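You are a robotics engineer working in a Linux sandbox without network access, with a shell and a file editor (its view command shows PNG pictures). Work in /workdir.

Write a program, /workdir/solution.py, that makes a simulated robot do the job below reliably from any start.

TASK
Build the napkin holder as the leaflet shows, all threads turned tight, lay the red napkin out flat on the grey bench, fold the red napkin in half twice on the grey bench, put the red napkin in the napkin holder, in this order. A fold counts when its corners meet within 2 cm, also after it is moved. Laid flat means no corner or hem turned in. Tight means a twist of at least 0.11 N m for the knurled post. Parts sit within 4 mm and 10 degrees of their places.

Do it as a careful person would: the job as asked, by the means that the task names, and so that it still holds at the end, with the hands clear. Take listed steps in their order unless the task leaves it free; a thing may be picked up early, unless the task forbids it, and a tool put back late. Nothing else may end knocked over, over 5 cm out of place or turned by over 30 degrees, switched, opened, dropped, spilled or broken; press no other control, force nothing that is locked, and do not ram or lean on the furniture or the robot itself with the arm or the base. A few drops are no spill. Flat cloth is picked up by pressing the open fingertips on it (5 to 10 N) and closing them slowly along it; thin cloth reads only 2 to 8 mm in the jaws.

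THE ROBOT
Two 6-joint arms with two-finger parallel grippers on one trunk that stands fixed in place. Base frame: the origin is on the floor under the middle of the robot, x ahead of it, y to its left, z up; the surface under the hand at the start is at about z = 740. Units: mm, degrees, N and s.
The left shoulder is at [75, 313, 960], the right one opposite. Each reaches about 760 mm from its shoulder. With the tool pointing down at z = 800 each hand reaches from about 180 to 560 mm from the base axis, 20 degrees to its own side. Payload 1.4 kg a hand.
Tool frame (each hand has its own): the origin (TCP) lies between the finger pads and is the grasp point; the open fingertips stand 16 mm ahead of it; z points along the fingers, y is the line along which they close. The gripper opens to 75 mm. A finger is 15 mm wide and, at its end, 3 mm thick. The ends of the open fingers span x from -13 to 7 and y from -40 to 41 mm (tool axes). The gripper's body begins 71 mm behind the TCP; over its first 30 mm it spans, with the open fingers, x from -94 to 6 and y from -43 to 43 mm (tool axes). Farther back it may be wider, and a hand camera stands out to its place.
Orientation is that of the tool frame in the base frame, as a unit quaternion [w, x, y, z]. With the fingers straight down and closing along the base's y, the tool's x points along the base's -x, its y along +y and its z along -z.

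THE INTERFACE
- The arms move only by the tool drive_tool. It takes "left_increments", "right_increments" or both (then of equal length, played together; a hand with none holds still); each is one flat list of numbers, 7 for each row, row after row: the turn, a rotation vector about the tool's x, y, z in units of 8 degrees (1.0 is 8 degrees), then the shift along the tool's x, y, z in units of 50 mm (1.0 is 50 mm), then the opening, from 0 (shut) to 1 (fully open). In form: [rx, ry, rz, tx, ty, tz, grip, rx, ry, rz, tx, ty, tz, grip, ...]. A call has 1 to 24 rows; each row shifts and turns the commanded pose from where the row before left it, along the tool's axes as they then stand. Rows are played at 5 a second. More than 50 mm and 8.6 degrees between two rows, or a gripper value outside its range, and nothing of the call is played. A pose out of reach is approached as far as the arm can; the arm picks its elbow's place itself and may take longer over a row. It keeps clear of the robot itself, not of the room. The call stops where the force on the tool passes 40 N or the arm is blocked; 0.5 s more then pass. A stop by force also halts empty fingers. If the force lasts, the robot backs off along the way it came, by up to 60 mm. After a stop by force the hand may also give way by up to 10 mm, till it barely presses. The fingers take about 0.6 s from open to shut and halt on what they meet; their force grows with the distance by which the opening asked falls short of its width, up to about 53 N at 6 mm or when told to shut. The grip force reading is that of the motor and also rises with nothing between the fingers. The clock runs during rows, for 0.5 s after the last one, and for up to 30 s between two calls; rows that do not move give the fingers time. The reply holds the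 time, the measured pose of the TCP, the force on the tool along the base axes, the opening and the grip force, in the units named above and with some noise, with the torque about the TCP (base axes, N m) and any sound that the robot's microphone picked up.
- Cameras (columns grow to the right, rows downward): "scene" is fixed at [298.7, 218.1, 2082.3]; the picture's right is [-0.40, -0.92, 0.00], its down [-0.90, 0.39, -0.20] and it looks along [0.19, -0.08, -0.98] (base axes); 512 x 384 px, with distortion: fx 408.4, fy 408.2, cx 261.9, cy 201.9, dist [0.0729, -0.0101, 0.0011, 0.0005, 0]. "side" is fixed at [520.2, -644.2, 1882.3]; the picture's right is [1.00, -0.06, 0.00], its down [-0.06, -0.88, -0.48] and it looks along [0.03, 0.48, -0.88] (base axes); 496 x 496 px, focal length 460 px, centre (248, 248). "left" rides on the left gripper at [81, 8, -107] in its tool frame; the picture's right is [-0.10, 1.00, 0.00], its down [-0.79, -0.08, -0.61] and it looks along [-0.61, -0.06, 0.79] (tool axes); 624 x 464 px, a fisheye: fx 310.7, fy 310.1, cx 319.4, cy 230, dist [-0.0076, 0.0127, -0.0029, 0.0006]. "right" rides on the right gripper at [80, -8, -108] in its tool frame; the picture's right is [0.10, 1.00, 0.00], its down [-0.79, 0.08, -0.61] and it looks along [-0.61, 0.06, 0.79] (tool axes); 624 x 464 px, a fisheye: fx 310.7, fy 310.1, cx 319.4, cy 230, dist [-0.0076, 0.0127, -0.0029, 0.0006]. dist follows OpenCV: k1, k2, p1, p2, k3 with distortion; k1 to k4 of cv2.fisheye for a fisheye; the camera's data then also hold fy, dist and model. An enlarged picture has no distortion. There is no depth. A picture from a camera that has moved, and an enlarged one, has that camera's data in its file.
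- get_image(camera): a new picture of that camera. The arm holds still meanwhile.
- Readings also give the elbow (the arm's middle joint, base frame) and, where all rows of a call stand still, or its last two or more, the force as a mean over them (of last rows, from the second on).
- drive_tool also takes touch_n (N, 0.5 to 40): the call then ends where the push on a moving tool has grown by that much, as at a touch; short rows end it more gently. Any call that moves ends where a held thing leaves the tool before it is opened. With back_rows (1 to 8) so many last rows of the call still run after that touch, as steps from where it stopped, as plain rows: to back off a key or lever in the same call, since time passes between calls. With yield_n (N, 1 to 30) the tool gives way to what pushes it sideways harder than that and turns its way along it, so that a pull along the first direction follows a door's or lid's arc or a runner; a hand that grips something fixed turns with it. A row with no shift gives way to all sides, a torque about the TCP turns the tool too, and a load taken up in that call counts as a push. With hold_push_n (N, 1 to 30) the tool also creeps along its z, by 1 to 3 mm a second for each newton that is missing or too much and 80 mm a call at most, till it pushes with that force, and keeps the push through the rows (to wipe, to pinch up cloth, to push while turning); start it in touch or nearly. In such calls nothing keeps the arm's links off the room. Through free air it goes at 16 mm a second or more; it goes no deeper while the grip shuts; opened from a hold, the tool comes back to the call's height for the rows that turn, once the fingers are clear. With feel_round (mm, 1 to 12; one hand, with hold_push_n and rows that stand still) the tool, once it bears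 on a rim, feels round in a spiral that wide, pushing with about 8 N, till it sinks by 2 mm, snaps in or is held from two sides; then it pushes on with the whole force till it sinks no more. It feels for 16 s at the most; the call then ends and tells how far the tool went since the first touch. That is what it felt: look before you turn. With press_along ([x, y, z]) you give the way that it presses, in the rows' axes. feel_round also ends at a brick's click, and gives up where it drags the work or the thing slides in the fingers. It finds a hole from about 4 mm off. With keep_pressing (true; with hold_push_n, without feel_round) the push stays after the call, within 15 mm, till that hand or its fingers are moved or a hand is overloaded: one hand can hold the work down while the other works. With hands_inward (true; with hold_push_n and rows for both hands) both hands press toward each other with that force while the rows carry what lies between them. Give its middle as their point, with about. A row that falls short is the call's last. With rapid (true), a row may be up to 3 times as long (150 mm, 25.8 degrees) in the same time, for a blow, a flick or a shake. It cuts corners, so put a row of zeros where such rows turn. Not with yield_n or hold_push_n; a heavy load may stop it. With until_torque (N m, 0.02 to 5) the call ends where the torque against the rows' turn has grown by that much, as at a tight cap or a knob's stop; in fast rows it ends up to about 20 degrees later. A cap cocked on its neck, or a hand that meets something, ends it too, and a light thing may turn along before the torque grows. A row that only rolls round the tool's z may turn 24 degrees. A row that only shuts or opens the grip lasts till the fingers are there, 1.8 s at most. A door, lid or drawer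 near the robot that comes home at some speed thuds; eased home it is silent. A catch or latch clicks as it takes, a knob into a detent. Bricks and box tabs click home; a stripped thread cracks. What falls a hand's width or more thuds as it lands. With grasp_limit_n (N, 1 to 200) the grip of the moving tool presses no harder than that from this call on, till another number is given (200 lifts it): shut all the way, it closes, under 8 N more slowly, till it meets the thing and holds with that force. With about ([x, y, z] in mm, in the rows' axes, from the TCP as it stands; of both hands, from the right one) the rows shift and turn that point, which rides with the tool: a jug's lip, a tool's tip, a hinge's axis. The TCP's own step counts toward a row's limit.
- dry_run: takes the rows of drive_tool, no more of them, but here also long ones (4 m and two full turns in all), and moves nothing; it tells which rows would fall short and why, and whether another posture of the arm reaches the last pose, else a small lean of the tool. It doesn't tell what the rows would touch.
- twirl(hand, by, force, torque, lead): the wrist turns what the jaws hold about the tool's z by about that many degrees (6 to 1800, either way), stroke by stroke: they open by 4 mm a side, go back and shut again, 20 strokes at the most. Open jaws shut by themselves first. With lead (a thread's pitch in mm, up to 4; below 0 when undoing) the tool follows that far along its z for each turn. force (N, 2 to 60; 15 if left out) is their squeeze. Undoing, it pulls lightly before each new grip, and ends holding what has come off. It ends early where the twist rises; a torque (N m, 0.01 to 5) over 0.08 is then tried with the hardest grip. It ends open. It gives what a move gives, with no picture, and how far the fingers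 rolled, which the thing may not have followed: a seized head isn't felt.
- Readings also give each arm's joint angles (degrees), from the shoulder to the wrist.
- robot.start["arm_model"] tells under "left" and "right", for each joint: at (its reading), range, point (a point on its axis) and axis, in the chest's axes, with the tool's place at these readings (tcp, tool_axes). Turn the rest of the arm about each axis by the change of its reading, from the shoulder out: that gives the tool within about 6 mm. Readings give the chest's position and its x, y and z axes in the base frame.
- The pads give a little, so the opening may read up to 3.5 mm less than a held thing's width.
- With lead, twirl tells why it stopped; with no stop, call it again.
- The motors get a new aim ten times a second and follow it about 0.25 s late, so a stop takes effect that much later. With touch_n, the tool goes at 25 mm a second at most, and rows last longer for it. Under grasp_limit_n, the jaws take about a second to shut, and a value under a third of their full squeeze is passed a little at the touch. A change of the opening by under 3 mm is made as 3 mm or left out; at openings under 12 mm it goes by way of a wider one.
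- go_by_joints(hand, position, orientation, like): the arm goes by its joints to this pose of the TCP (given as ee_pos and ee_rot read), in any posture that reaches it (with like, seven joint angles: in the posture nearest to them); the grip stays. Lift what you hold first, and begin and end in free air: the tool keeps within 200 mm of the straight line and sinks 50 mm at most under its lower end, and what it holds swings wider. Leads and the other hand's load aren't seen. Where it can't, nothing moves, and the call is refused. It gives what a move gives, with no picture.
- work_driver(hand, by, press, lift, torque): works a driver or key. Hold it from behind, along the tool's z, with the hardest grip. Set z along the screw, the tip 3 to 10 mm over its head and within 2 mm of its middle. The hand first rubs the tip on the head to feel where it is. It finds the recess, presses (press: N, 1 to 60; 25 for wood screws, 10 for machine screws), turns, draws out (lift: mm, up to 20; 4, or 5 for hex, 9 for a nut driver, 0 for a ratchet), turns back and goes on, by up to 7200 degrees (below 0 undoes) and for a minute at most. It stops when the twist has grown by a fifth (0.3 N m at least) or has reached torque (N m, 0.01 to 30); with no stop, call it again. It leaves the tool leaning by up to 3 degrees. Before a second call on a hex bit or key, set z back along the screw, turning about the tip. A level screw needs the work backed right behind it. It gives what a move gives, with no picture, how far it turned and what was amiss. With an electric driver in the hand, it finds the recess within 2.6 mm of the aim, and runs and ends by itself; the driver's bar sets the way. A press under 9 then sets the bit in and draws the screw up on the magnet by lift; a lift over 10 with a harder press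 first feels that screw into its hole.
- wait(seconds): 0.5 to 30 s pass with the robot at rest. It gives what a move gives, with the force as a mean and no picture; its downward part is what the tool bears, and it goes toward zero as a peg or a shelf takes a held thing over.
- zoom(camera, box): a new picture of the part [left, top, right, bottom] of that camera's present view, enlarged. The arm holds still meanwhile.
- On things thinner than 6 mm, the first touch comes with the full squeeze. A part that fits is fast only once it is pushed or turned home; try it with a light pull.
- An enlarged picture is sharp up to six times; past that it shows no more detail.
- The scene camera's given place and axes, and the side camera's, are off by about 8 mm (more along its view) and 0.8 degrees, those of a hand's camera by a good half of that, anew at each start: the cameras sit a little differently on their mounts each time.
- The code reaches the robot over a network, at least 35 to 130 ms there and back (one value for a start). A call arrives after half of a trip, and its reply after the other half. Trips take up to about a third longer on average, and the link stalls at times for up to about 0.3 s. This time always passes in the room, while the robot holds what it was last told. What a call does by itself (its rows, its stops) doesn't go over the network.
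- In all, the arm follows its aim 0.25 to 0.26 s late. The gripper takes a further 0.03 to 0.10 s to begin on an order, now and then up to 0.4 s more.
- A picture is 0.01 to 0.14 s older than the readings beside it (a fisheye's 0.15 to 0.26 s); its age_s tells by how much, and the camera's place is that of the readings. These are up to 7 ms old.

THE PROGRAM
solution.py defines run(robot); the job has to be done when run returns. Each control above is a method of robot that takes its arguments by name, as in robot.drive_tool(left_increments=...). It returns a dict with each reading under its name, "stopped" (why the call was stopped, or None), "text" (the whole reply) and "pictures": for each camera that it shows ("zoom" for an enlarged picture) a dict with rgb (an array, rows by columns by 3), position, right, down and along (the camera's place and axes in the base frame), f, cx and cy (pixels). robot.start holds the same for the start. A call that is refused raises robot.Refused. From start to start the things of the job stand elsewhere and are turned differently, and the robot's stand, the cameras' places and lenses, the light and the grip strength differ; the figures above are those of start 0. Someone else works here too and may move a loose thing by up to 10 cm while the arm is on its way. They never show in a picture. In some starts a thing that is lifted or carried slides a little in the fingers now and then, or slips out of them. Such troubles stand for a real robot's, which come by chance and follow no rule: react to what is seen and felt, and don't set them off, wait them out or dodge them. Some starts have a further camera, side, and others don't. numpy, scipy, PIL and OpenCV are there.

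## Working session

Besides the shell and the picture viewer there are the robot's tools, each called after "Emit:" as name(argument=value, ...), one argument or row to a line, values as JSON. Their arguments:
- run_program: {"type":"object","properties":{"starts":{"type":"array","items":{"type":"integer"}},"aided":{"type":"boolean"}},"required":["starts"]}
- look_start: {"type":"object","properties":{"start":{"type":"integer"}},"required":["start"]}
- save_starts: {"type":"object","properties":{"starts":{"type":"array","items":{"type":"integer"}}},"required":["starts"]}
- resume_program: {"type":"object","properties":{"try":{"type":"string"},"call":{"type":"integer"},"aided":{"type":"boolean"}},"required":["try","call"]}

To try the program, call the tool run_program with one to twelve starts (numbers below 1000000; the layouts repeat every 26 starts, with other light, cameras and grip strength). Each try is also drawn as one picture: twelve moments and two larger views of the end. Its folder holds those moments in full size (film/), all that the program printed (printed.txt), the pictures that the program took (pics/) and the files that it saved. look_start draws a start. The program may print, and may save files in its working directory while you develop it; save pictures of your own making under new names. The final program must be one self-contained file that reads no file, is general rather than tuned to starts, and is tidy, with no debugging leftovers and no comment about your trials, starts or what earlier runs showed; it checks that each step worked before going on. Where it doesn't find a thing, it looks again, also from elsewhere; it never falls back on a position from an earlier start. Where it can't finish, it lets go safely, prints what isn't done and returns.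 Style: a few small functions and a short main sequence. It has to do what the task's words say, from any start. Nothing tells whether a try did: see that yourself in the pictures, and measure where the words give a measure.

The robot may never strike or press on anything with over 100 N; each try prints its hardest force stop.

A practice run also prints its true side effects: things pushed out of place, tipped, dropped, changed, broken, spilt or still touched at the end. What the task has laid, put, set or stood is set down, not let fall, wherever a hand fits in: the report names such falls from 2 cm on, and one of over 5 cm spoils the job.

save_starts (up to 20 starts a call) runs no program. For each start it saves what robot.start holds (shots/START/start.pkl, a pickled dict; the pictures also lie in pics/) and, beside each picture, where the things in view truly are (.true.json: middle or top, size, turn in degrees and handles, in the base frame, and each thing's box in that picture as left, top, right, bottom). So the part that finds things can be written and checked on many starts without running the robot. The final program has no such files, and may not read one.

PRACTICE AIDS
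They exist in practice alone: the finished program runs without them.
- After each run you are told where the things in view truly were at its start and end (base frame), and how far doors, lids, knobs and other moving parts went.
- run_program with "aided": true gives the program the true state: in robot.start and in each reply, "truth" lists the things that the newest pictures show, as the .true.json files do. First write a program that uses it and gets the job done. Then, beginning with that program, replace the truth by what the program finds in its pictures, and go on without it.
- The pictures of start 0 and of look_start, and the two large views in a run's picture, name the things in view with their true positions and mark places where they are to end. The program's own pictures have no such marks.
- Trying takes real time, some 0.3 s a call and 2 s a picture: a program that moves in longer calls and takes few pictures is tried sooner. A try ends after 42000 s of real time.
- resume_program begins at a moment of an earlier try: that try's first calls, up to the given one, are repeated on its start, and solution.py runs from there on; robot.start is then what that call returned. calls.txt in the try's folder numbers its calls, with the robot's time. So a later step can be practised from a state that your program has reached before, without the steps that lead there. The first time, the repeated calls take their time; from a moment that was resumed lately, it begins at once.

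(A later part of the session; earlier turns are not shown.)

```bash
cd /workdir && sed -n 1,330p src/f_assemble.py
```

```text
# ---------------------------------------------------------------- taking parts and passing them on

LOOK_BACK = 70.0
RUN_IN = (0.0, 12.0, 30.0, LOOK_BACK)
MEETING_PLACES = box((340, 410), (-50, 30, 110), (870, 920))
ALL_ATTITUDES = attitudes(range(0, 106, 15))
SCREW_SQUEEZE, TIGHT = 36.0, 0.19  # N, and N m


def backed(tools, by):
    return tools @ shift(z=-by)


def seat_margins(room, part, grips):
    """For each turn of a part and each of some grips, the margin of reach and room at its seat."""
    hand, kind = room.rig.right, part.kind
    tools = (room.holder @ part.seat @ kind.turns)[:, None] @ grips
    slack = np.minimum(hand.slack(tools), hand.slack(moved(tools, 45 * Z)))
    gaps = room.clearance(hand, tools, kind.widths[0] + 12, [part], other=False, load=False)
    return np.minimum(slack, 3 * gaps.reshape(slack.shape))


def seating_grips(room, part):
    """The numbers of the grips with which the right hand can seat a part, and how good each is."""
    grips = part.kind.grips[:part.kind.last]
    margins = seat_margins(room, part, grips).max(0)
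    numbers = np.flatnonzero(margins > min(4, margins.max() - 6))
    askew = 40 * (1 + grips[:, 2, 2]) + 25 * np.abs(grips[:, 2, 1] - 0.13) + np.abs(grips[:, 1, 3]) / 5
    return numbers, (np.minimum(margins, 8) - askew)[numbers]


def gaps_beside(kind, grasp, width, numbers):
    """For some grips, the least gap to a hand that holds the part, while the one comes in and the other goes."""
    grips, taken = grasp @ kind.grips[numbers], kind.widths[0]
    moments = [(backed(grips, b), taken + 12, width) for b in RUN_IN] + [(grips, taken, width)]
    moments += [(shift(z=b) @ grips, taken, width + 10) for b in (0, 15, 40)]
    return np.min([ball_gap(place_balls(tools, hand_balls(theirs)), hand_balls(mine)) for tools, theirs, mine in moments], 0)


def plan_meeting(room, giver, part, grasp, width, numbers, merits):
    """The best (score, giver's pose, taker's grip) for passing a part on."""
    taker, kind = room.rig.other(giver), part.kind
    gaps = gaps_beside(kind, grasp, width, numbers)
    wide = gaps > np.clip(gaps.max() - 2, -2, 4)
    numbers, merits = numbers[wide], (merits + np.minimum(gaps, 9) + 0.6 * np.minimum(gaps, 18) - 12)[wide]
    best = (-np.inf, None, None)
    tools = (np.array([pose(p) for p in MEETING_PLACES])[:, None] @ ALL_ATTITUDES).reshape(-1, 4, 4) @ pose(-carry(grasp, kind.middle))
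    own = np.minimum(giver.slack(tools), giver.slack(backed(tools, 50)))
    tools, own = tools[own > 7][::2], own[own > 7][::2]
    theirs = (tools @ grasp)[:, None] @ kind.grips[numbers]
    slack = np.minimum(own[:, None], np.minimum(taker.slack(theirs), taker.slack(backed(theirs, LOOK_BACK))))
    downward = -(theirs @ taker.mount)[..., 2, 2]
    scores = np.where(slack > 4, np.minimum(slack, 14) + merits + 8 * downward + room.whims(slack.shape), -np.inf)
    for i, k in zip(*np.unravel_index(np.argsort(-scores, None)[:400:5], scores.shape)):
        if scores[i, k] <= best[0]:
            break
        mine, look = arm_balls(giver, tools[i], width), backed(theirs[i, k], LOOK_BACK)
        big = mine[mine[:, 3] > 15]
        gap = min(ball_gap(balls[balls[:, 3] > 15], big) for balls in (arm_balls(taker, t, JAW_SPAN) for t in (theirs[i, k], look)))
        gap = min(gap, ball_gap(place_balls(backed(look, 50), hand_balls(JAW_SPAN)), big) - 20)
        gap = min(gap, room.clearance(giver, [tools[i], backed(tools[i], 50)], other=False, load=False).min() - 10,
                  room.clearance(taker, [theirs[i, k], look], JAW_SPAN, [part], other=False).min() - 10)
        middle = carry(tools[i] @ grasp, kind.middle)
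        behind = middle + np.outer(np.arange(30, 330, 25), unit(middle - at(look @ taker.mount)))
        backdrop = min(ball_gap(np.c_[behind, np.zeros(len(behind))], big), *(block.distance(behind).min() for block in TRUNK))
        score = scores[i, k] + min(gap - 12, 0) + 0.3 * min(backdrop - 30, 0)
        if gap > 2 and score > best[0]:
            best = (score, tools[i], numbers[k])
    return best


def pick_margins(room, hand, part, without=()):
    """For each of a part's grips, the margin of reach and room where the part lies, and the opening to come with."""
    kind = part.kind
    tools = part.pose @ kind.grips
    slack = np.minimum(hand.slack(tools) - 2, np.minimum(hand.slack(backed(tools, LOOK_BACK)), hand.slack(moved(tools, 50 * Z))))
    margins, openings = np.full(len(tools), -np.inf), kind.widths + 14
    for width, spare in itertools.product(set(kind.widths), (14, 8)):
        some = np.flatnonzero((kind.widths == width) & (slack > 1) & (tools[:, 2, 2] < -0.3))
        moments = [(0, 0), (0, width)] + [(b, width + (spare if b < LOOK_BACK else 30)) for b in RUN_IN]
        gaps = np.min([room.clearance(hand, backed(tools[some], b), opening, [part, *without], other=False) - 0.1 * b for b, opening in moments], 0)
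        margin = np.minimum(np.minimum(0.7 * slack[some], 2 * gaps + 4), 6) - (14 - spare) / 3 - 2 * (kind.depths[some] > 11)
        openings[some] = np.where(margin > margins[some], width + spare, openings[some])
        margins[some] = np.maximum(margin, margins[some])
    return margins, openings


def choose_pick(room, hand, part, wanted):
    """The best (score, grip, opening) for picking a part up, so that it can go on to one of the wanted grips of the right hand."""
    kind, (numbers, merits) = part.kind, wanted
    margins, openings = pick_margins(room, hand, part)
    scores = np.where(margins > -2 - 2 * room.mishaps, margins - 2 * (part.pose @ kind.grips)[:, 2, 2] + room.whims(len(margins)) / 3, -np.inf)
    if norm(at(hand.aim) - part.middle) < 150:
        scores -= np.array([apart(hand.aim, t) for t in backed(part.pose @ kind.grips, LOOK_BACK)]) @ (1 / 40, 1 / 12)
    best, tried = (-np.inf, None, None), 0
    for n in np.argsort(-scores):
        if scores[n] <= best[0] or tried == 12:
            break
        score = scores[n] - 9 * (hand is room.rig.left or n not in numbers)
        if hand is room.rig.left and gaps_beside(kind, inv(kind.grips[n]), kind.widths[n], numbers).max() > 6:
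            tried += 1
            score += np.clip(plan_meeting(room, hand, part, inv(kind.grips[n]), kind.widths[n], numbers, merits)[0] / 4 + 2, 0, 9)
        if score > best[0]:
            best = (score, n, openings[n])
    return best


def run_in(hand, tool, opening):
    """Go the last of the way to a grip along the fingers."""
    hand.go(backed(tool, 28), opening=opening)
    hand.settle(backed(tool, 28), 1.5, 3)
    hand.go(hand.aim @ shift(z=26), 9)
    hand.settle(tool, 0.8, 4)


def close_on(room, hand, part, number, opening):
    tool, width = part.pose @ part.kind.grips[number], part.kind.widths[number]
    run_in(hand, tool, opening)
    if apart(hand.pose, tool)[0] > 7 or not width - 5 < hand.jaws(0) < width + 3:
        hand.jaws(opening)
        hand.go(backed(tool, LOOK_BACK))
        raise Mishap(f"the {hand.name} hand missed a {part.kind.name}")
    grasp, part.on_board = inv(hand.pose) @ part.pose, False
    hand.part, hand.grip, hand.grasp = part, number, shift(y=-carry(grasp, at(part.kind.grips[number]))[1]) @ grasp


def lift_out(room, hand, part, in_stands):
    """Lift a gripped part, and return the way. One that lies under something is drawn out sideways; one in stands is rocked so as not to jam."""
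    ways = [[70 * Z]]
    if abs(part.pose[2, 2]) < 0.6:
        ways += [[5 * Z, 5 * Z + far * turn(Z, a)[:3, 0], 70 * Z + far * turn(Z, a)[:3, 0]] for far in (15, 35, 60) for a in range(0, 360, 30)]

    def path(way):
        stops = [hand.aim] + [moved(hand.aim, by) for by in way]
        return [p for a, b in zip(stops, stops[1:]) for p in hand.line(b, 9, a)]

    def merit(way):
        poses = np.array(path(way))
        gaps = room.clearance(hand, moved(poses, 3 * Z), hand.width, other=False)
        return np.minimum(gaps - 2.5, 0).sum() + np.minimum(hand.slack(poses), 0).sum() - 0.1 * len(poses)

    poses = [hand.aim] + path(max(ways, key=merit))
    rocking = [moved(hand.aim, 1.8 * i * Z) @ turn(Y, 2.5 * np.sin(i * np.pi / 2)) for i in range(1, 17)]
    hand.follow(rocking + poses[4:] if in_stands else poses[1:])
    return poses


def swung(rail, view):
    """The pose of a held rail, which may have swung round its bar and slid along it between the fingers."""
    light = np.log(cv2.GaussianBlur(view.rgb.astype(np.float32), (0, 0), 1).mean(-1) + 20)
    backdrop, hand = cv2.morphologyEx(light, cv2.MORPH_CLOSE, disc(17)), np.zeros(light.shape, np.uint8)
    for solid in gripper(view.width):
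        cv2.fillConvexPoly(hand, cv2.convexHull(np.int32(view.project(carry(view.tool, solid.points)))), 1)
    thin = (np.clip(2 * (backdrop - light), 0, 1) - 0.5) * np.clip(2 * (backdrop - np.median(light[hand > 0])) - 0.7, 0, 1) * (hand == 0)
    wire = np.concatenate([np.linspace(a, b, int(norm(b - a)), endpoint=False) for a, b in zip(WIRE, WIRE[1:])])

    def changed(swing, slide):
        return rail.pose @ shift(0, slide, 56) @ turn(Y, swing) @ shift(z=-56)

    def merit(change):
        cells = view.project(carry(changed(*change), wire))
        cells = cells[view.inside(cells)]
        column, row = cells[np.unique(cells // 7 @ (1, 1000), return_index=True)[1]].round().astype(int).T
        return thin[row, column].sum() - min(abs(change[0]) / 7, 2.5) - abs(change[1]) / 16

    return changed(*max(itertools.product(range(-135, 136, 3), range(-30, 31, 2)), key=merit))


def check_grasp(room, hand):
    """See how the part sits in the fingers; tells whether that is about as it was taken."""
    part = hand.part
    if hand.width < 1:
        hand.part = None
        raise Mishap(f"a {part.kind.name} slipped out of the {hand.name} hand")
    view, best = hand.picture(), 0.0
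    if part.kind is RAIL:
        part.pose = swung(part, view)
        hand.grasp = inv(hand.pose) @ part.pose
    for mm in (2, 7):
        share, found = match(room, part, enlarge(room, view, part, 2 * mm + 3), (mm, 0.5, mm), (3, 2.5 * mm, 3), hand.pose)
        best = max(best, share)
        if share > 0.62:
            part.pose, hand.grasp = found, inv(hand.pose) @ found
            break
    return best > 0.38


def grounded(room, part, view):
    """A part's pose, slid along the line of sight to the height at which it must lie or stand."""
    resting = room.board @ part.stand if part.on_board else bedded(room, part.kind, part.pose)
    ray = part.middle - at(view.pose)
    return moved(part.pose, ray * np.clip(carry(resting, part.kind.middle)[2] - part.middle[2], -3, 3) / min(ray[2], -0.6 * norm(ray)))


def look_closely(room, part, view):
    """The pose of a part that a hand is about to take; None if it lies elsewhere nearby, where it is then noted."""
    share, board = sight_board(room, view) if part.on_board else (0, None)
    last = part.pose
    for part.pose, mm in ([(board @ part.stand, 6)] if share > 0.7 else []) + [(last, 6), (last, 14)]:
        if measure(room, part, view, (mm, mm, mm / 2), 8):
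            return grounded(room, part, view)
    require(not part.on_board and spot(room, part, view, view), f"a {part.kind.name} is not where it was")


def take(room, hand, part, number, opening):
    """Grip a part and lift it; see that it comes up, and that the parts board does not."""
    in_stands = part.on_board and part.kind is RAIL
    close_on(room, hand, part, number, opening)
    way = lift_out(room, hand, part, in_stands)
    if not check_grasp(room, hand) or (in_stands and sight_board(room, hand.picture())[0] < 0.66):
        hand.follow(way[::-1])
        release(room, hand)
        raise Mishap(f"a {part.kind.name} does not come up as it should")


def pick_up(room, part):
    """Take a loose part with the hand that can best."""
    wanted, seen = seating_grips(room, part), None
    for _ in range(4):
        if seen is None:
            hand = max(room.rig.hands, key=lambda h: choose_pick(room, h, part, wanted)[0] + 1.5 * room.whims(None))
            park(room, room.rig.other(hand))
        score, number, opening = choose_pick(room, hand, part, wanted)
        print("   pick", hand.name, score, number, opening)
        require(number is not None, f"no hand can get at a {part.kind.name}")
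        look = backed(part.pose @ part.kind.grips[number], LOOK_BACK)
        if seen is not None and np.all(np.array(apart(look, hand.pose)) < (25, 17)):
            part.pose = seen
            return take(room, hand, part, number, opening)
        travel(room, hand, look, opening + 16)
        seen = look_closely(room, part, hand.picture())
        if not part.on_board and part.pose[2, 2] < 0.9:
            part.pose = bedded(room, part.kind, part.pose)
    raise Mishap(f"a {part.kind.name} does not lie still")


def first_to_take(room, part):
    """The part itself, or a rail that stands so close over it that the fingers do not get at it."""
    def margin(*without):
        return max(pick_margins(room, hand, part, without)[0].max() for hand in room.rig.hands)

    rails = [p for p in room.parts if p.kind is RAIL and p.on_board and part.kind is POST]
    if rails and (now := margin()) < min(room.mishaps, 4) - 1:
        return max([(now + 3, part)] + [(margin(rail), rail) for rail in rails], key=lambda option: option[0])[1]
    return part


def release(room, hand, spare=10.0):
    hand.part = None
    hand.jaws(hand.width + spare, grasp_limit_n=200)
    hand.go(backed(hand.aim, 45))


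def put_down(room, hand):
    """Lay the held part on an open spot of the bench, toward the left hand's side, and see how it has come to lie."""
    part = hand.part
    balls = np.r_[hand_balls(hand.width + 10), place_balls(hand.grasp, part.balls)]
    tools = ATTITUDES.copy()
    tools[:, :2, 3] = -(tools @ hand.grasp @ pose(part.kind.middle))[:, :2, 3]
    tools[:, 2, 3] = BENCH_Z + 3 - (place_balls(tools, balls) @ [0, 0, 1, -1]).min(1)
    heights = (tools @ hand.grasp @ pose(part.kind.middle))[:, 2, 3]
    spots = box(range(240, 561, 40), range(-440, 481, 40), (0,))
    tools = np.concatenate([moved(tools[heights < heights.min() + 6], spot) for spot in spots[within(spots, room.bench, BENCH_SIZE / 2 - 70)]])
    tools = tools[np.minimum(hand.slack(tools), hand.slack(backed(tools, 45))) > 4]
    points = place_balls(tools @ hand.grasp, part.balls[::3])[..., :3]
    free = np.min([block.distance(points) for block in TRUNK + room.obstacles([part])[len(room.fixtures()):]], (0, 2))
    for tool in tools[np.argsort(norm(tools[:, :2, 3] - (380, 200)) / 12 - np.minimum(free, 55) + room.whims(len(tools)))[:600]]:
        if room.clearance(hand, moved(tool, 12 * Z), hand.width + 10, other=False)[0] > 12:
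            park(room, room.rig.other(hand))
            travel(room, hand, moved(tool, 30 * Z))
            hand.settle(tool, 1.5)
            release(room, hand)
            return search(room, part)
    raise Mishap(f"there is no room to put a {part.kind.name} down")


def pass_on(room, part):
    """Give a part from the left hand to the right, in a grip that can seat it."""
    giver, taker = room.rig.hands
    score, tool, number = plan_meeting(room, giver, part, giver.grasp, giver.width, *seating_grips(room, part))
    print("   meeting", score, number)
    if tool is None:
        return put_down(room, giver)
    park(room, taker)
    travel(room, giver, tool)
    require(check_grasp(room, giver), f"a {part.kind.name} has shifted in the left hand")
    opening = part.kind.widths[number] + 12
    travel(room, taker, backed(part.pose @ part.kind.grips[number], LOOK_BACK), opening + 20)
    giver.part = None
    try:
        if giver.width < 1 or not measure(room, part, taker.picture(), 6, 1.5):
            raise Mishap(f"the right hand does not see the {part.kind.name}")
        close_on(room, taker, part, number, opening)
        if giver.jaws(giver.width + 10) < giver.opening - 4:
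            giver.jaws(0)
            release(room, taker)
            raise Mishap("the fingers of the two hands are in each other's way")
    except Mishap:
        giver.part = part
        raise
    giver.go(backed(giver.aim, 50))
    park(room, giver)


# ---------------------------------------------------------------- seating the parts

def sight_holder(room, view, hiding=(), reaches=NEAR_SEARCH):
    """The holder's pose as a hand's camera sees it, and that sight."""
    camera, holder = [view.tool, view.hand.mount], Unknown(room.holder, (reaches[0] / 3,) * 2 + (2,), (0.5, 0.5, reaches[0] / 10))
    hiding = own_hand(view, camera) + [([holder, p.seat], p.kind.solids) for p in room.parts if p.fast] + list(hiding)
    sight = Sight(view, camera, [holder], HOLDER, hiding)
    share = fit([sight], [holder], reaches)
    trace(sight, f"holder {share:.2f}")
    if share < 0.55:
        raise Mishap("the holder is not where it was")
    place_holder(room, holder.value)
    return holder, sight


def watch(room, part, seat):
    """Bring the left hand's camera to see a seat from the side, which the right hand's sees from above."""
    left, right = room.rig.hands
    point = carry(seat, (0, 0, 30))
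    tools = lookouts(room, left, point, (330, 400, 480, 580, 700), 815)
    gazes, ranges = gaze_of(left, tools, point), norm((tools @ left.mount)[:, :3, 3] - point)
    sideways = 1 if part.kind is POST else np.minimum(np.abs(gazes @ seat[:3, 0]), 0.75)
    merits = sideways - np.abs(gazes[:, 2] + 0.4) - ranges / 600 - np.abs(left.joints(tools) - left.joints(left.aim)).sum(1) / 3000
    best, seated = tools[np.argsort(-merits)[:180:15]], seat @ inv(right.grasp)
```

```bash
cd /workdir && sed -n 330,662p src/f_assemble.py
```

```text
    best, seated = tools[np.argsort(-merits)[:180:15]], seat @ inv(right.grasp)
    gaps = [min(gap_to_partner(left, tool), arms_apart({left: tool, right: seated}), 40) for tool in best]
    for tool in best[np.argsort(np.negative(gaps), kind="stable")[:4]]:
        with contextlib.suppress(Mishap):
            return travel(room, left, tool, JAW_SPAN)


def sight_seat(room, part):
    """Correct the pose of a part that is held at its seat; returns the seat's pose as seen with it."""
    (left, hand), kind = room.rig.hands, part.kind
    view, side = hand.picture(), left.picture()
    part.pose = swung(part, view) if kind is RAIL else part.pose
    middle = pose(part.middle, hand.pose)
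    place, lookout = Unknown(middle, (3, 0.5, 3), (3, 3, 3)), Unknown(side.tool, 8, 1.5)
    body = [place, inv(middle) @ part.pose]
    holder, above = sight_holder(room, view, [(body, kind.solids)])
    beside = Sight(side, [lookout, left.mount], [holder], HOLDER, above.screens + own_hand(side, [lookout]))
    sights, own = [], []
    for whole in [above] + [beside] * (fit([beside], [lookout], NEAR_SEARCH) > 0.55):
        near = room.rig.zoom(whole.view, np.r_[outskirts(part, 6), carry(room.holder @ part.seat, box((-20, 20), (-20, 20), (0,)))], 104)
        sights += [whole, Sight(near, whole.camera, [holder], HOLDER[:2] + (RIMS if kind is RAIL else HOLDER[2:] + STUDS), whole.screens)]
        own.append(Sight(near, whole.camera, body, kind.solids, own_hand(view, above.camera) + own_hand(whole.view, whole.camera) + [([holder], HOLDER[1:])]))
    fit(sights + own, [holder, place, lookout], (30, 20, 14, 10, 7, 5, 3, 2))
    trace(sights[1::2] + own, f"seat {np.round([s.matched() / max(20, s.expected) for s in sights + own], 2)}")
    if sum(s.matched() for s in own) > 0.5 * max(20, sum(s.expected for s in own)):
        hand.grasp = inv(hand.pose) @ resolve(body)
    part.pose = hand.pose @ hand.grasp
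    seat = min(holder.value @ part.seat @ kind.turns, key=lambda seat: apart(seat, part.pose)[1])
    print("   seen", untwist(inv(seat) @ part.pose), truth_at(room, part, seat))
    return seat


def held_well(hand):
    """Whether the part sits in the fingers about as one of the grips for seating it has it."""
    kind = hand.part.kind
    return hand.grip < kind.last and np.all(np.array(apart(inv(hand.grasp), kind.grips[hand.grip])) < (16, 18))


def over_seat(room, part):
    """Bring the held part close over its seat; returns the seat's pose as the hand sees it."""
    hand, kind = room.rig.right, part.kind
    tools = room.holder @ part.seat @ kind.turns @ inv(hand.grasp)
    slack = seat_margins(room, part, inv(hand.grasp)[None])[:, 0]
    if kind is POST:
        first = strokes(hand, room.holder @ part.seat)[1]
        liking = -np.array([apart(tool, first)[1] for tool in tools]) / 10
    else:
        liking = unit(at(room.holder) - at(room.holder @ part.seat)) @ -tools[:, :3, 0].T
    seat = room.holder @ part.seat @ kind.turns[np.argmax(np.minimum(slack, 6) + liking)]
    aloft = np.array([moved(seat @ inv(hand.grasp), height * Z) for height in (64, 55, 46)])
    travel(room, hand, aloft[np.argmax(np.minimum(hand.slack(aloft), 1))])
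    require(check_grasp(room, hand), f"a {kind.name} has shifted in the right hand")
    watch(room, part, seat)
    for height in (kind.mouth + 18, kind.mouth + 6):
        seat = hover(room, part, seat, height)
    return seat


def hover(room, part, seat, height):
    """Hold a part at a height over its seat, and look at both."""
    hand = room.rig.right
    require(hand.width > 1 and held_well(hand), f"a {part.kind.name} has shifted in the right hand")
    hand.go(moved(seat @ inv(hand.grasp), height * Z), 15)
    hand.settle(moved(seat @ inv(hand.grasp), height * Z))
    return sight_seat(room, part)


def probes(kind):
    """Changes to a seat's pose at which to try a part, in turn."""
    ring = [pose(radius * turn(Z, a)[:3, 0]) for radius in (1.8, 3.5) for a in range(0, 360, 60)]
    turned = [shift(y=end) @ turn(Z, angle) @ shift(y=-end) for angle in (1, -1) for end in (SOCKET_Y, -SOCKET_Y)]
    along = [shift(y=y) for y in (3, -3, 6, -6)]
    return [np.eye(4)] * 2 + {POST: ring, RAIL: turned + along[:2] + ring[:6], PLATE: along + ring[:6]}[kind]


def push_in(room, part, seat, depth):
    """Lower the held part into its seat, trying round about till its foot gets down to `depth`; returns the aim that holds it there."""
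    hand, kind = room.rig.right, part.kind
    tries, heights = probes(kind), {}
    for fresh in range(len(tries)):
        limit = np.clip(max(heights.values(), default=0) - 6, depth, depth + 3 * (kind is not RAIL))
        number = min(heights, key=heights.get) if depth <= min(heights.values(), default=limit) < limit else fresh
        above = moved(seat @ tries[number] @ inv(hand.grasp), (kind.mouth + 2.5) * Z)
        hand.go(above)
        hand.settle(above, 0.5)
        down = moved(hand.aim, -(kind.mouth + 1) * Z)
        hand.follow(hand.line(down, 4) + [hand.pushing(down, -3 * Z, at(hand.grasp))] * 2)
        heights[number] = part.pose[2, 3] - seat[2, 3] + FLEX * max(0, hand.force[2])
        print("   push", kind.name, number, untwist(inv(seat) @ part.pose), hand.force, round(heights[number], 1), truth_of(room, part))
        centred = moved(down, (at(seat @ tries[number]) - at(part.pose)) * [0.7, 0.7, 0])
        if "snap" in room.rig.heard or (heights[number] < limit and (kind is POST or stands_in(room, part))):
            return centred
        hand.go(moved(down, (kind.mouth + 7) * Z))
        if kind is RAIL or heights[number] < limit or fresh % 3 == 0:
            seat = hover(room, part, seat, kind.mouth + 6)
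    hand.go(moved(above, 40 * Z))
    raise Mishap(f"a {kind.name} does not go into its seat")


def stands_in(room, part):
    """Whether the foot of the held part is seen in its seat, and not beside it."""
    seat = sight_seat(room, part)
    ends = box((0,), np.array((-0.5, 0.5)) * np.ptp(part.kind.points[:, 1]), (0,))
    off = carry(inv(seat) @ part.pose, ends) - ends
    print("   stands", off.ravel())
    return norm(off[:, :2]).max() < 6


def strokes(hand, seat):
    """The longest run of poses in which the hand can roll round the head of a post on its seat."""
    rolls = np.array([seat @ shift(z=54) @ DOWN @ turn(Z, a) for a in np.arange(0, 720, 7.5)])
    good = (hand.slack(rolls) > 2) & (np.abs(hand.joints(rolls)[:, 5]) < 100)
    runs = [list(run) for ok, run in itertools.groupby(range(len(rolls)), good.__getitem__) if ok]
    return rolls[max(runs, key=len, default=[])[:24]]


def screw_on(room, part, seat):
    """Turn a post down its stud till the jaws slip round its head; their squeeze limits the torque."""
    hand, head = room.rig.right, part.kind.widths[0]
    down = push_in(room, part, seat, 7.5)
    stroke = strokes(hand, seat)
    hand.go(down)
    park(room, room.rig.left)
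    hand.part, turned, tight = None, 0, False
    while not tight and turned < 2400:
        now = np.argmin([apart(hand.aim, t)[1] for t in stroke])
        if turned == 0 and now < len(stroke) - 4 and apart(hand.aim, stroke[now])[1] < 10:
            hand.follow(stroke[now:])
            turned, now = 7.5 * (len(stroke) - now), len(stroke) - 1
        hand.jaws(head + 11)
        hand.follow([*stroke[now::-3], stroke[0]], rapid=True) if apart(hand.aim, stroke[now])[1] < 10 else travel(room, hand, stroke[0])
        hand.settle(stroke[0], 1.0, 3)
        if hand.jaws(0, grasp_limit_n=SCREW_SQUEEZE if turned < 1200 else 200) < head - 5:
            raise Mishap("a post came off its stud")
        hand.follow([stroke[1], stroke[2], stroke[2]])
        lag = hand.joints(hand.aim)[5] - hand.joints(hand.pose)[5]
        tight = (room.rig.reply["right_moment"][2] + JOINT_STIFFNESS[5] * (lag - 0.5)) / 2 > TIGHT
        print("   stroke", turned, round(lag, 2), room.rig.reply["right_moment"][2], untwist(inv(stroke[2]) @ hand.pose)[:3])
        hand.follow([stroke[3]] * 2) if tight else hand.follow(stroke[3:], until_torque=0.2)
        turned += apart(stroke[0], hand.pose)[1]
    release(room, hand)
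    if not tight:
        raise Failed("a post does not get tight")
    return True


def click_in(room, part, seat):
    """Press a rail down, rocking it a little, till it snaps in."""
    hand = room.rig.right
    down = push_in(room, part, seat, 6.0)
    for force in range(8, 61, 6):
        slid = at(part.pose) - at(seat) + FLEX * hand.force[2] * Z
        if "snap" in room.rig.heard or hand.force[2] > 32 or slid[2] < -8 or norm(slid[:2]) > 12:
            break
        rocking = [moved(down, 2.5 * turn(Z, a)[:3, 0]) for a in (0, 90, 180, 270)] + [down] * 2
        hand.follow([hand.pushing(p, -force * Z, at(hand.grasp)) for p in rocking])
        print("   press", force, untwist(inv(seat) @ part.pose), hand.force, room.rig.heard)
    if "snap" not in room.rig.heard:
        hand.follow(hand.line(down, 20) + hand.line(moved(down, 50 * Z), 10, down))
        raise Mishap("a rail does not snap in")
    hand.go(moved(down, -2 * Z), 20)
    release(room, hand)
    return True


def slot_in(room, part, seat):
    """Stand the name plate in its slot; tells whether it is seen to sit right once the fingers are open."""
    hand, middle = room.rig.right, part.kind.middle
    hand.go(push_in(room, part, seat, 6.0))
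    hand.jaws(hand.width + 10)
    off = inv(sight_seat(room, part)) @ part.pose
    release(room, hand, 0)
    return norm(carry(off, middle) - middle) < 4 and abs(off[2, 1]) < np.sin(np.radians(5))


# ---------------------------------------------------------------- building the holder

LANE = 435.0


def workable(room, holder, spare):
    """Whether the right hand reaches all the empty seats of the holder at this pose, with some mm to spare."""
    hand = room.rig.right
    holder = moved(holder, spare * unit((at(holder) - shoulder(hand.side)) * [1, 1, 0]))
    for part in room.parts:
        if part.kind is POST and not part.fast:
            if len(strokes(hand, holder @ part.seat)) < 8:
                return False
        elif not part.fast:
            tools = ((holder @ part.seat @ part.kind.turns)[:, None] @ part.kind.grips[:part.kind.last]).reshape(-1, 4, 4)
            good = (np.minimum(hand.slack(tools), hand.slack(moved(tools, 45 * Z))) > 3) & (tools[:, 2, 2] < -0.7)
            if not np.any(good & (trunk_gap(hand, tools, hand_balls(16)) > 5)):
                return False
    return True


def lane(room, holder):
    """The width of bench that is left for the napkin between the holder and the board."""
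    return carry(inv(room.bench) @ room.board, BOARD[0].points)[:, 1].min() - carry(inv(room.bench) @ holder, HOLDER[0].points)[:, 1].max()


def roomy(room, holder):
    """From 0 to 3, how well a pose of the holder suits the building, and leaves room for the napkin."""
    return workable(room, holder, 22) * (1 + np.digitize(lane(room, holder), (LANE - 20, LANE + 20)))


def dragged(holder, socket, by):
    """Where the holder ends when one of its sockets is dragged a little way."""
    point, lever = carry(holder, socket), holder[:3, :3] @ socket
    swing = np.degrees(np.cross(lever, by)[2] / (lever[:2] @ lever[:2] + 170 ** 2))
    return pose(point + by) @ turn(Z, swing) @ pose(-point) @ holder


def stands_free(room, holder):
    """Whether the holder at this pose is on the bench, and has come too near to nothing."""
    rims = [carry(place, box(*[np.linspace(-HOLDER_HALF, HOLDER_HALF, 7)] * 2, (8,))) for place in (holder, room.holder)]
    things = [(block, -10) for block in room.heap] + [(block, 5) for block in [*room.clutter, Block(room.board, (*BOARD_HALF, 99))]]
    return within(rims[0], room.bench, BENCH_SIZE / 2 + 25).all() and all(
        block.distance(rims[0]).min() > min(least, block.distance(rims[1]).min()) for block, least in things)


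def socket_grips(room, socket):
    """The free grips on a socket, in the holder's frame and the best first. A rail has to stand between the fingers."""
    hand, tools = room.rig.right, room.holder @ pose(socket) @ attitudes((0, 15, 30)) @ shift(z=-16)
    tools = tools[np.minimum(hand.slack(tools), hand.slack(backed(tools, LOOK_BACK))) > 4]
    grips = inv(room.holder) @ (tools[room.clearance(hand, tools, 32, other=False) > 1] if len(tools) else tools)
    if any(part.fast and part.kind is RAIL for part in room.parts):
        grips = grips[np.abs(grips[:, 0, 1]) > 0.99]
    return grips[np.argsort(10 * grips[:, 2, 2] - grips[:, :3, 0] @ unit(socket))]


def plan_drag(room, rating):
    """The shortest of the drags that bring the holder to a best rated pose: a socket grip, and the holder's poses on the way."""
    hand, best = room.rig.right, (0, None, None)
    drags = [(socket, grips, turn(Z, way)[:3, 0], [room.holder]) for socket in box((-SOCKET_X, SOCKET_X), (-SOCKET_Y, SOCKET_Y), (HOLDER_TOP + 4,))
             for grips in [socket_grips(room, socket)] if len(grips) for way in range(0, 360, 20)]
    for socket, grips, way, path in sorted(drags, key=lambda drag: drag[2][0]) * 22:
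        holder = dragged(path[-1], socket, 15 * way)
        if best[0] < 3 and stands_free(room, holder):
            path.append(holder)
            tools = np.array(path)[:, None] @ grips
            good = np.minimum(hand.slack(tools[::-3]).min(0), hand.slack(backed(tools[-1], 75))) > 4
            if good.any():
                best = max(best, (rating(room, holder), grips[good.argmax()], np.array(path)), key=lambda drag: drag[0])
    require(best[0], "the holder cannot be brought within reach")
    return best[1:]


def drag_holder(room, rating=roomy):
    """Pull the holder along by one of its sockets; returns whether the hand got a hold of that."""
    hand = room.rig.right
    grip, path = plan_drag(room, rating)
    print("   drag", at(grip), at(path[0]), heading(path[0, :3, 0]), at(path[-1]), heading(path[-1, :3, 0]))
    travel(room, hand, backed(room.holder @ grip, LOOK_BACK), 50)
    run_in(hand, sight_holder(room, hand.picture())[0].value @ grip, 32)
    held = 11 < hand.jaws(0) < 20
    if held:
        for goal in [*path[1:], path[-1]] @ inv(path[0]) @ hand.pose:
            hand.go(hand.corrected(goal, 0.9, 70), 12)
        place_holder(room, hand.pose @ inv(grip))
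        hand.go(hand.pose)
    release(room, hand, 16)
    hand.go(backed(hand.aim, 30), opening=50)
    print("   dragged", held, at(room.holder), heading(room.holder[:3, 0]))
    sight_holder(room, hand.picture(), reaches=WIDE_SEARCH)
    print("   sighted", at(room.holder), heading(room.holder[:3, 0]))
    return held


def fit_step(room, part):
    """Take the next step with a part, from whichever hand has it."""
    left, right = room.rig.hands
    if not workable(room, room.holder, -4 if right.part or left.part else 4):
        if right.part:
            put_down(room, right)
        drag_holder(room)
    elif not left.part and not right.part:
        pick_up(room, first_to_take(room, part))
    elif part not in (left.part, right.part):
        put_down(room, left if left.part else right)
    elif left.part:
        pass_on(room, part)
    elif not held_well(right):
        put_down(room, right)
    else:
        room.rig.heard = ""
        part.fast = {POST: screw_on, RAIL: click_in, PLATE: slot_in}[part.kind](room, part, over_seat(room, part))
        place_holder(room, room.holder)
    return part.fast


def find_again(room, part):
    """Look anew at the bench and at the part; a held one that gives trouble is laid down, to be taken afresh."""
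    relocate(room)
    for hand in room.rig.hands:
        if hand.part and check_grasp(room, hand) and room.mishaps % 3:
            return
        if hand.part:
            return put_down(room, hand)
    search(room, part)


def persist(room, what, step, recover, most=10):
    """Take steps till one has a result, and return that; after a mishap, recover first."""
    room.mishaps, amiss = 0, False
    for _ in range(3 * most):
        try:
            if amiss:
                recover()
            amiss = False
            result = step()
            if result:
                return result
        except Mishap as mishap:
            print(f"Trying again: {mishap}.")
            room.mishaps, amiss = room.mishaps + 1, True
        if room.mishaps > most:
            break
        checkpoint(room, what)
    if amiss:
        recover()
    raise Failed(f"I could not {what}")


def build_holder(room):
    """Fit the parts in the leaflet's order."""
    list_parts(room)
    for part in room.parts[:2]:
        persist(room, "find both posts", lambda: search(room, part) or True, lambda: relocate(room), 3)
    if lane(room, room.holder) < LANE:
        persist(room, "make room", lambda: drag_holder(room), lambda: relocate(room))
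    for part in room.parts:
        persist(room, f"fit a {part.kind.name}", lambda: fit_step(room, part), lambda: find_again(room, part))
```

```bash
cd /workdir/dev && ../py sqf.py 2>&1 | cut -c1-150; grep -n "def hand_balls" -A22 ../src/a_geometry.py; grep -n "class Part" -A28 ../src/e_parts.py; grep -n "def place_holder" -A12 ../src/*.py; grep -n "def relocate" -A16 ../src/*.py
```

```text
124/3   b      11 du 11 dw  8 | x   6   6 e3 size 196 191 lu 195 193 191 lw 188 186 185 notch  4  8  6 10 fill 96.6 sq 0.77
124/3   c      11 du 11 dw  9 | x   6  -1 e3 size 196 192 lu 195 194 193 lw 187 187 188 notch  4  8  5  9 fill 97.2 sq 0.77
156/159 n25    11 du  8 dw 10 | x   1   4 e3 size 187 190 lu 185 184 186 lw 188 187 187 notch  3  4  6  8 fill 98.1 sq 0.82
122/3   a      12 du 11 dw  4 | x   7   5 e1 size 197 190 lu 196 191 190 lw 189 186 184 notch  2 10  7 14 fill 96.8 sq 0.75
152/3   f2     14 du 11 dw  4 | x   3   4 e1 size 195 191 lu 190 183 189 lw 184 187 187 notch  5  4  9 13 fill 95.3 sq 0.79
156/184 n13    16 du 11 dw 13 | x   3   1 e1 size 188 200 lu 177 188 182 lw 199 194 187 notch  5 13  6 25 fill 94.8 sq 0.74
154/38  n16    16 du 13 dw 14 | x   0  10 e3 size 187 202 lu 183 183 185 lw 198 192 183 notch  4 16  9 22 fill 93.4 sq 0.77
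152/3   s      17 du 16 dw  4 | x   2   5 e2 size 193 194 lu 191 184 189 lw 185 188 187 notch  6  3 13 11 fill 96.1 sq 0.80
123/3   b      17 du  9 dw 17 | x   7   5 e2 size 196 198 lu 193 192 192 lw 194 188 189 notch  5 12  5 13 fill 94.9 sq 0.69
154/47  n18    17 du 16 dw 13 | x   3   2 e2 size 192 198 lu 188 188 188 lw 194 188 185 notch  7  9  5 13 fill 95.0 sq 0.80
156/184 n11    18 du 18 dw 11 | x   8   1 e1 size 193 196 lu 183 191 189 lw 195 190 185 notch  9 10  7 19 fill 95.0 sq 0.79
153/3   s      19 du 16 dw 10 | x   1   3 e1 size 192 193 lu 190 184 188 lw 187 189 187 notch  6  3 11 10 fill 96.9 sq 0.79
156/185 n21    21 du 10 dw 18 | x   6  10 e0 size 198 201 lu 194 190 196 lw 199 193 190 notch  4 17 12 24 fill 94.0 sq 0.73
123/3   c      21 du 13 dw 18 | x  13  15 e4 size 197 196 lu 190 194 195 lw 194 188 190 notch  6  9  7 12 fill 95.3 sq 0.71
154/38  n15    22 du 15 dw 21 | x   3   3 e2 size 192 207 lu 188 185 188 lw 208 196 182 notch  6 22 10 25 fill 92.1 sq 0.75
126/24  f2_12  27 du 15 dw 27 | x   6  26 e3 size 196 208 lu 192 191 191 lw 207 198 184 notch  5 20 10 26 fill 92.5 sq 0.66
156/185 n18    28 du  5 dw 28 | x   4   5 e1 size 194 206 lu 191 188 191 lw 203 195 187 notch  4 20 13 29 fill 92.5 sq 0.75
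156/185 n20    28 du  4 dw 28 | x   4   5 e1 size 193 205 lu 191 191 186 lw 203 198 187 notch  3 20 12 28 fill 93.0 sq 0.74
155/89  n12    28 du 28 dw  7 | x  16   1 e4 size 205 186 lu 204 195 194 lw 182 184 183 notch  3 10  5 14 fill 96.1 sq 0.77
154/43  n15    28 du 18 dw 27 | x   4   2 e2 size 198 198 lu 195 192 189 lw 198 189 186 notch  8 15 11 20 fill 93.1 sq 0.66
154/48  n17    30 du 30 dw  8 | x  14   5 e4 size 195 190 lu 193 188 176 lw 184 184 186 notch 11 11 14 18 fill 93.3 sq 0.73
122/3   b      32 du 31 dw  9 | x  28   2 e1 size 200 192 lu 196 198 188 lw 190 189 187 notch  5  6  9 19 fill 96.6 sq 0.70
156/184 n15    32 du  5 dw 32 | x   6   1 e2 size 189 217 lu 186 186 182 lw 216 206 194 notch  8 23  7 37 fill 90.9 sq 0.75
126/9   f2_15  34 du  9 dw 32 | x   4 -11 e9 size 189 206 lu 188 187 185 lw 201 202 205 notch  8  8  4  5 fill 97.4 sq 0.82
154/47  n20    35 du 35 dw  8 | x   3   2 e3 size 190 194 lu 187 187 185 lw 190 191 184 notch  5  7 11 15 fill 95.6 sq 0.79
155/81  n29    35 du 29 dw 20 | x   2  14 e3 size 196 199 lu 196 187 190 lw 198 192 184 notch 14  9 13 12 fill 93.7 sq 0.79
156/185 n16    36 du  5 dw 36 | x   1   6 e1 size 200 207 lu 186 195 194 lw 203 196 188 notch  6 21 17 31 fill 89.6 sq 0.76
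156/80  n12    36 du 29 dw 24 | x  16   2 e4 size 208 187 lu 198 203 196 lw 183 181 183 notch 12 16 15 22 fill 92.3 sq 0.67
154/48  n18    37 du 35 dw 17 | x  16  15 e3 size 199 198 lu 193 193 174 lw 194 191 190 notch  8 12 21 22 fill 91.2 sq 0.71
156/132 n10    38 du 15 dw 37 | x   9  -1 e2 size 201 222 lu 197 199 188 lw 210 207 190 notch 12 40 10 37 fill 87.3 sq 0.73
126/9   s0A_15  39 du  9 dw 37 | x   4  -5 e9 size 190 207 lu 188 188 185 lw 204 204 206 notch  9  7  3  5 fill 97.3 sq 0.79
156/185 n14    39 du  6 dw 39 | x   2   8 e1 size 198 207 lu 191 191 188 lw 205 197 188 notch  8 23 13 24 fill 90.5 sq 0.75
126/9   r16    41 du 15 dw 39 | x   2  -2 e4 size 191 207 lu 186 188 186 lw 203 203 206 notch 11  8  3  3 fill 96.8 sq 0.79
126/9   s1B_15  41 du 15 dw 39 | x   2  -2 e4 size 191 207 lu 186 188 186 lw 203 203 206 notch 11  8  3  3 fill 96.8 sq 0.79
156/80  n10    42 du 19 dw 40 | x   3  10 e1 size 205 196 lu 185 196 199 lw 190 185 181 notch 18 31 15 21 fill 87.0 sq 0.70
156/132 n12    46 du 16 dw 44 | x  14  -1 e1 size 202 223 lu 201 197 169 lw 185 208 184 notch 16 39 10 47 fill 84.2 sq 0.70
143/2   f2     46 du  7 dw 46 | x  11  -5 e9 size 197 176 lu 191 187 189 lw 175 171 173 notch 10 13  2 11 fill 94.7 sq 0.65
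122/3   c      47 du 46 dw 12 | x   3  -0 e3 size 204 193 lu 202 200 193 lw 187 189 184 notch  8  7  7 20 fill 95.0 sq 0.64
141/30  n27    52 du 36 dw 39 | x  -1  19 e3 size 193 199 lu 189 190 191 lw 191 175 157 notch 30 16 25 23 fill 84.7 sq 0.74
156/107 n14    53 du 53 dw 38 | x  -0  31 e4 size 208 221 lu 208 203 198 lw 182 206 191 notch 26 36 21 30 fill 84.9 sq 0.64
131/3   a      60 du 52 dw 31 | x  17   7 e2 size 210 208 lu 207 195 194 lw 192 197 191 notch 28 16 14 10 fill 88.9 sq 0.75
71:class Part:
72-    """One part: where it is, its seat in the holder's frame, and its stand, if it has one, in the board's."""
73-
74-    def __init__(self, kind, seat, stand=None):
75-        self.kind, self.seat, self.stand, self.balls = kind, seat, stand, kind.balls
76-        self.pose, self.fast, self.on_board = None, False, stand is not None
77-
78-    def blocks(self):
79-        return [Block(self.pose @ centre, half, radius) for centre, half, radius in self.kind.hulls]
80-
81-    @property
82-    def middle(self):
83-        return carry(self.pose, self.kind.middle)
84-
85-
86-def list_parts(room):
87-    """The parts in the leaflet's order; rails and plate stand in their places on the board."""
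88-    posts = [Part(POST, shift(x, STUD_Y, HOLDER_TOP)) for x in (-STUD_X, STUD_X)]
89-    rails = [Part(RAIL, shift(s * SOCKET_X, 0, HOLDER_TOP), shift(35 * s, 59, BOARD_TOP)) for s in (1, -1)]
90-    plate = Part(PLATE, shift(0, SLOT_Y, HOLDER_TOP) @ turn(Z, 90), shift(0, -128, BOARD_TOP) @ turn(Z, 90))
91-    room.parts = posts + rails + [plate]
92-    place_board(room, room.board)
93-
94-
95-# ---------------------------------------------------------------- finding the parts and what else is on the bench
96-
97-def shaded(plan, view, balls):
98-    """The cells of a plan that balls hide from the camera."""
99-    mask, camera = np.zeros(plan.seen.shape, np.uint8), at(view.pose)
../src/e_parts.py:305:def place_holder(room, seen):
../src/e_parts.py-306-    room.holder = flat_pose(*at(seen)[:2], heading(seen[:3, 0]))
../src/e_parts.py-307-    for part in room.parts:
../src/e_parts.py-308-        if part.fast:
../src/e_parts.py-309-            part.pose = room.holder @ part.seat
../src/e_parts.py-310-
../src/e_parts.py-311-
../src/e_parts.py-312-def place_board(room, board):
../src/e_parts.py-313-    room.board = board
../src/e_parts.py-314-    for part in room.parts:
../src/e_parts.py-315-        if part.on_board:
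../src/e_parts.py-316-            part.pose = board @ part.stand
../src/e_parts.py-317-
../src/e_parts.py:319:def relocate_boards(room):
../src/e_parts.py-320-    holder, board = find_boards(room)
../src/e_parts.py-321-    if np.any(np.array(apart(holder, room.holder)) > (8, 2)):
../src/e_parts.py-322-        place_holder(room, holder)
../src/e_parts.py-323-    if np.any(np.array(apart(board, room.board)) > (8, 2.5)):
../src/e_parts.py-324-        place_board(room, board)
../src/e_parts.py-325-
../src/e_parts.py-326-
../src/e_parts.py:327:def relocate(room):
../src/e_parts.py-328-    """Look anew at the whole bench, where things may have been moved."""
../src/e_parts.py-329-    relocate_boards(room)
../src/e_parts.py-330-    park(room, *room.rig.hands)
../src/e_parts.py-331-    find_clutter(room)
```

```bash
cd /workdir && ./st.sh 156 | cut -c1-700; ls runs/154_start38 | grep -v "^ck_\|jpg\|\.pk" ; cat build.py; cat dev/jp.py; tail -3 runs/154_start38/calls.txt | cut -c1-200; tail -2 runs/154_start47/calls.txt | cut -c1-200
```

```text
20:10
106: 1:24 r 2:75 H 3:97 roll28 FLAT7 4:97 F 5:(1,5) b1,-0,-1 A w 6:(9,13) b11,16,6 R [a pinch did not take] 7:(9,13) b11,15,5 B w 8:(13,14) b14,17,8 R [a pinch did not take] 9:(12,14) b13,18,7 C w 10:(17,40) b21,30,11 11:(17,40) [check_first_fold] {check_first_fold} 12:(17,40) u [a pinch did not take] 13:(21,40) r [a pinch did not take] 14:(34,36) r 15:79 H 16:93 s 17:95 s 18:98 roll28 FLAT36 19:98 F 20:(5,18) b2,1,1 B w 21:(6,24) b11,11,-1 R [a pinch did not take] END | 41min
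107: 1:24 r 2:73 H 3:94 roll28 FLAT7 4:94 F 5:(16,20) b12,15,13 B w 6:(24,29) b23,24,21 R [a pinch did not take] 7:(24,29) b22,24,20 C w 8:(26,27) b19,19,21 R [a pinch did not take] 9:(26,26) b19,19,21 D w 10:(26,27) b19,20,22 11:(26,27) T 12:(25,27) b21,22,22 st5 13:(25,27) F 14:<53> {square} 15:<53> u 16:46 r 17:57 r 18:56 r 19:61 r 20:62 r END | 41min
132: 1:24 r 2:74 H 3:97 roll16 FLAT7 4:97 F 5:(2,3) b1,2,1 C w 6:(2,6) b9,7,2 7:(2,6) T 8:(2,6) b7,5,0 st5 9:(2,6) F 10:<38> R [a pinch did not take] 12:<46> R [a pinch did not take] 13:(12,28) R [a pinch did not take] 14:(12,28) R [a pinch did not take] 15:(12,28) R 16:29 {square} 17:29 u 18:25 r 19:49 r END | 41min
133: 1:24 r 2:67 H 3:98 roll16 FLAT6 4:98 F 5:(0,1) b-0,-0,1 D w 6:(1,2) b1,1,1 A w 7:(1,5) b4,2,-0 B w 8:(1,9) b6,4,-1 {brim} 9:(1,9) u 10:75 H 11:86 s 12:88 s 13:84 H 14:83 s 15:85 s 16:85 r 17:67 H 18:96 roll28 FLAT33 19:96 F 20:(2,5) b1,0,1 A w 21:(12,15) b14,11,6 22:(12,15) T 23:(12,16) b16,11,6 st0 24:(12,16) F END | 47min
158: 1:24 r 2:71 H 3:99 roll28 FLAT8 4:99 F 5:(10,11) b0,0,1 A w 6:(20,21) b15,20,12 R [a pinch did not take] 7:(21,21) b18,20,12 B w 8:(17,31) b30,20,10 R [a pinch did not take] 9:(16,37) {strip} 10:(16,37) u [a pinch did not take] 11:(16,39) r [a pinch did not take] 12:(31,36) r 13:85 r 14:74 H 15:97 s 16:98 roll28 FLAT39 17:98 F END | 41min
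159: 1:24 r 2:70 H 3:95 s 4:97 roll28 FLAT8 5:97 F 6:(12,23) b0,5,14 B w 7:(16,25) b8,14,15 R [a pinch did not take] 8:(15,25) b8,14,16 C w 9:(22,24) b18,19,14 R [a pinch did not take] 10:(22,25) b19,18,14 D w 11:(23,30) b26,19,13 12:(23,30) T 13:(23,30) {strip} 14:(23,30) r 15:37 r 16:74 H 17:95 s 18:97 roll16 FLAT30 19:97 F 20:(2,9) b-0,1,-1 C w 21:(10,10) b9,7,-1 22:(10,10) T 23:(9,11) b9,6,1 st0 24:(9,11) F 25:<11> R END | 41min
184: 1:24 r 2:78 H 3:98 roll16 FLAT9 4:98 F 5:(2,6) b-0,1,1 C w 6:(1,7) b7,7,0 7:(1,7) T 8:(1,7) b6,6,1 st0 9:(1,7) F [a pinch did not take] 10:(1,6) F 11:<18> R 13:<16> R 15:<32> R END | 41min
185: 1:24 r 2:72 H 3:100 roll16 FLAT8 4:100 F 5:(1,3) b1,1,0 D w 6:(6,14) b15,15,2 R [a pinch did not take] 7:(6,14) b14,16,1 A w 8:(5,23) b23,17,1 R [a pinch did not take] 9:(5,22) b23,18,3 B w 10:(7,26) b27,25,5 11:(7,26) T 12:(7,27) b28,23,4 st0 13:(7,27) F 14:<39> R 16:<36> R 18:<28> R [a pinch did not take] 20:<28> R 21:<21> u END | 43min
54: 1:24 r 2:67 H 3:98 roll28 FLAT7 4:98 F 5:(2,6) b1,0,2 A w 6:(5,17) b17,15,3 R 7:(30,30) {strip} 8:(30,30) u 9:85 r 10:72 H 11:98 roll28 FLAT21 12:98 F 13:(2,7) b1,0,1 B w 14:(13,18) b18,12,5 R [a pinch did not take] 15:(13,18) b16,12,5 C w 16:(22,31) b25,25,18 R [a pinch did not take] 17:(22,31) {strip} 18:(22,31) u 19:91 s 20:94 s 21:94 s 22:95 s 23:94 r 24:79 H 25:97 roll16 FLAT39 26:97 F END | 43min
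55: 1:24 r 2:67 H 3:94 s 4:97 roll28 FLAT7 5:97 F 6:(4,6) b2,2,2 B w 7:(5,20) b19,18,5 R [a pinch did not take] 8:(5,20) b20,18,5 C w 9:(10,24) b21,20,12 R [a pinch did not take] 10:(9,23) b19,20,12 D w 11:(9,19) b17,18,11 12:(9,19) T 13:(8,19) b17,18,10 st0 14:(8,19) F [a pinch did not take] 15:(7,19) F [a pinch did not take] 16:(3,20) no F END | 45min
80: 1:24 r 2:79 H 3:100 roll16 FLAT6 4:100 F 5:(6,11) b1,2,3 C w 6:(5,15) b7,8,3 7:(5,15) T 8:(3,15) b6,5,3 st0 9:(3,15) F 10:<42> R 12:<36> R 14:30 {square} 15:30 u 16:46 H 17:99 s 18:97 s 19:96 s 20:95 s 21:96 H 22:96 s 23:98 s 24:98 s 25:97 s 26:98 r END | 43min
81: 1:24 r 2:71 H 3:98 roll16 FLAT7 4:98 F 5:(2,5) b-0,1,-0 D w 6:(1,12) b13,9,-1 7:(1,12) T 8:(1,11) b12,8,-0 st0 9:(1,11) F [a pinch did not take] 10:(11,14) no F [a pinch did not take] 11:(10,19) no F [a pinch did not take] 12:(18,19) no F 13:24 {square} 14:24 u 15:48 H END | 42min
calls.txt
film
film.png
log.txt
n01.png
n02.png
n03.png
n04.png
n05.png
n06.png
n07.png
n08.png
n09.png
n10.png
n11.png
n12.png
n13.png
n14.png
n15.png
n16.png
pics
printed.txt
solution.py
story.txt
"""build.py [test.py]: concatenate src/*.py (+ dev tail + test) into solution.py"""
import sys,glob
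src=''.join(open(f).read() for f in sorted(glob.glob('/workdir/src/*.py')))
open('/workdir/dev/lib.py','w').write(src)
if len(sys.argv)>1:
    src+=open('/workdir/dev/devtail.py').read()+'\n'+''.join(open(f).read()+'\n' for f in sys.argv[1:])
compile(src,'solution.py','exec')
open('/workdir/solution.py','w').write(src)
# jp.py RUN cols scale crop(l,t,r,b) start/name ...
import sys,os
from PIL import Image
import numpy as np
from mont import mont
run,cols,scale,crop=sys.argv[1],int(sys.argv[2]),float(sys.argv[3]),eval(sys.argv[4])
ims=[]
for it in sys.argv[5:]:
    s,n=it.split('/'); p=f'/workdir/runs/{run}_start{s}/{n}.jpg'
    ims.append(np.array(Image.open(p).crop(crop)) if os.path.exists(p) else np.zeros((8,8,3),np.uint8))
if os.path.exists('/workdir/a.png'): os.remove('/workdir/a.png')
mont(ims,'/workdir/a.png',cols,scale,sys.argv[5:])
787 1224.0 s drive_tool
788 1224.1 s get_image
789 1224.3 s zoom
1009 1536.0 s get_image
1010 1536.2 s zoom
```

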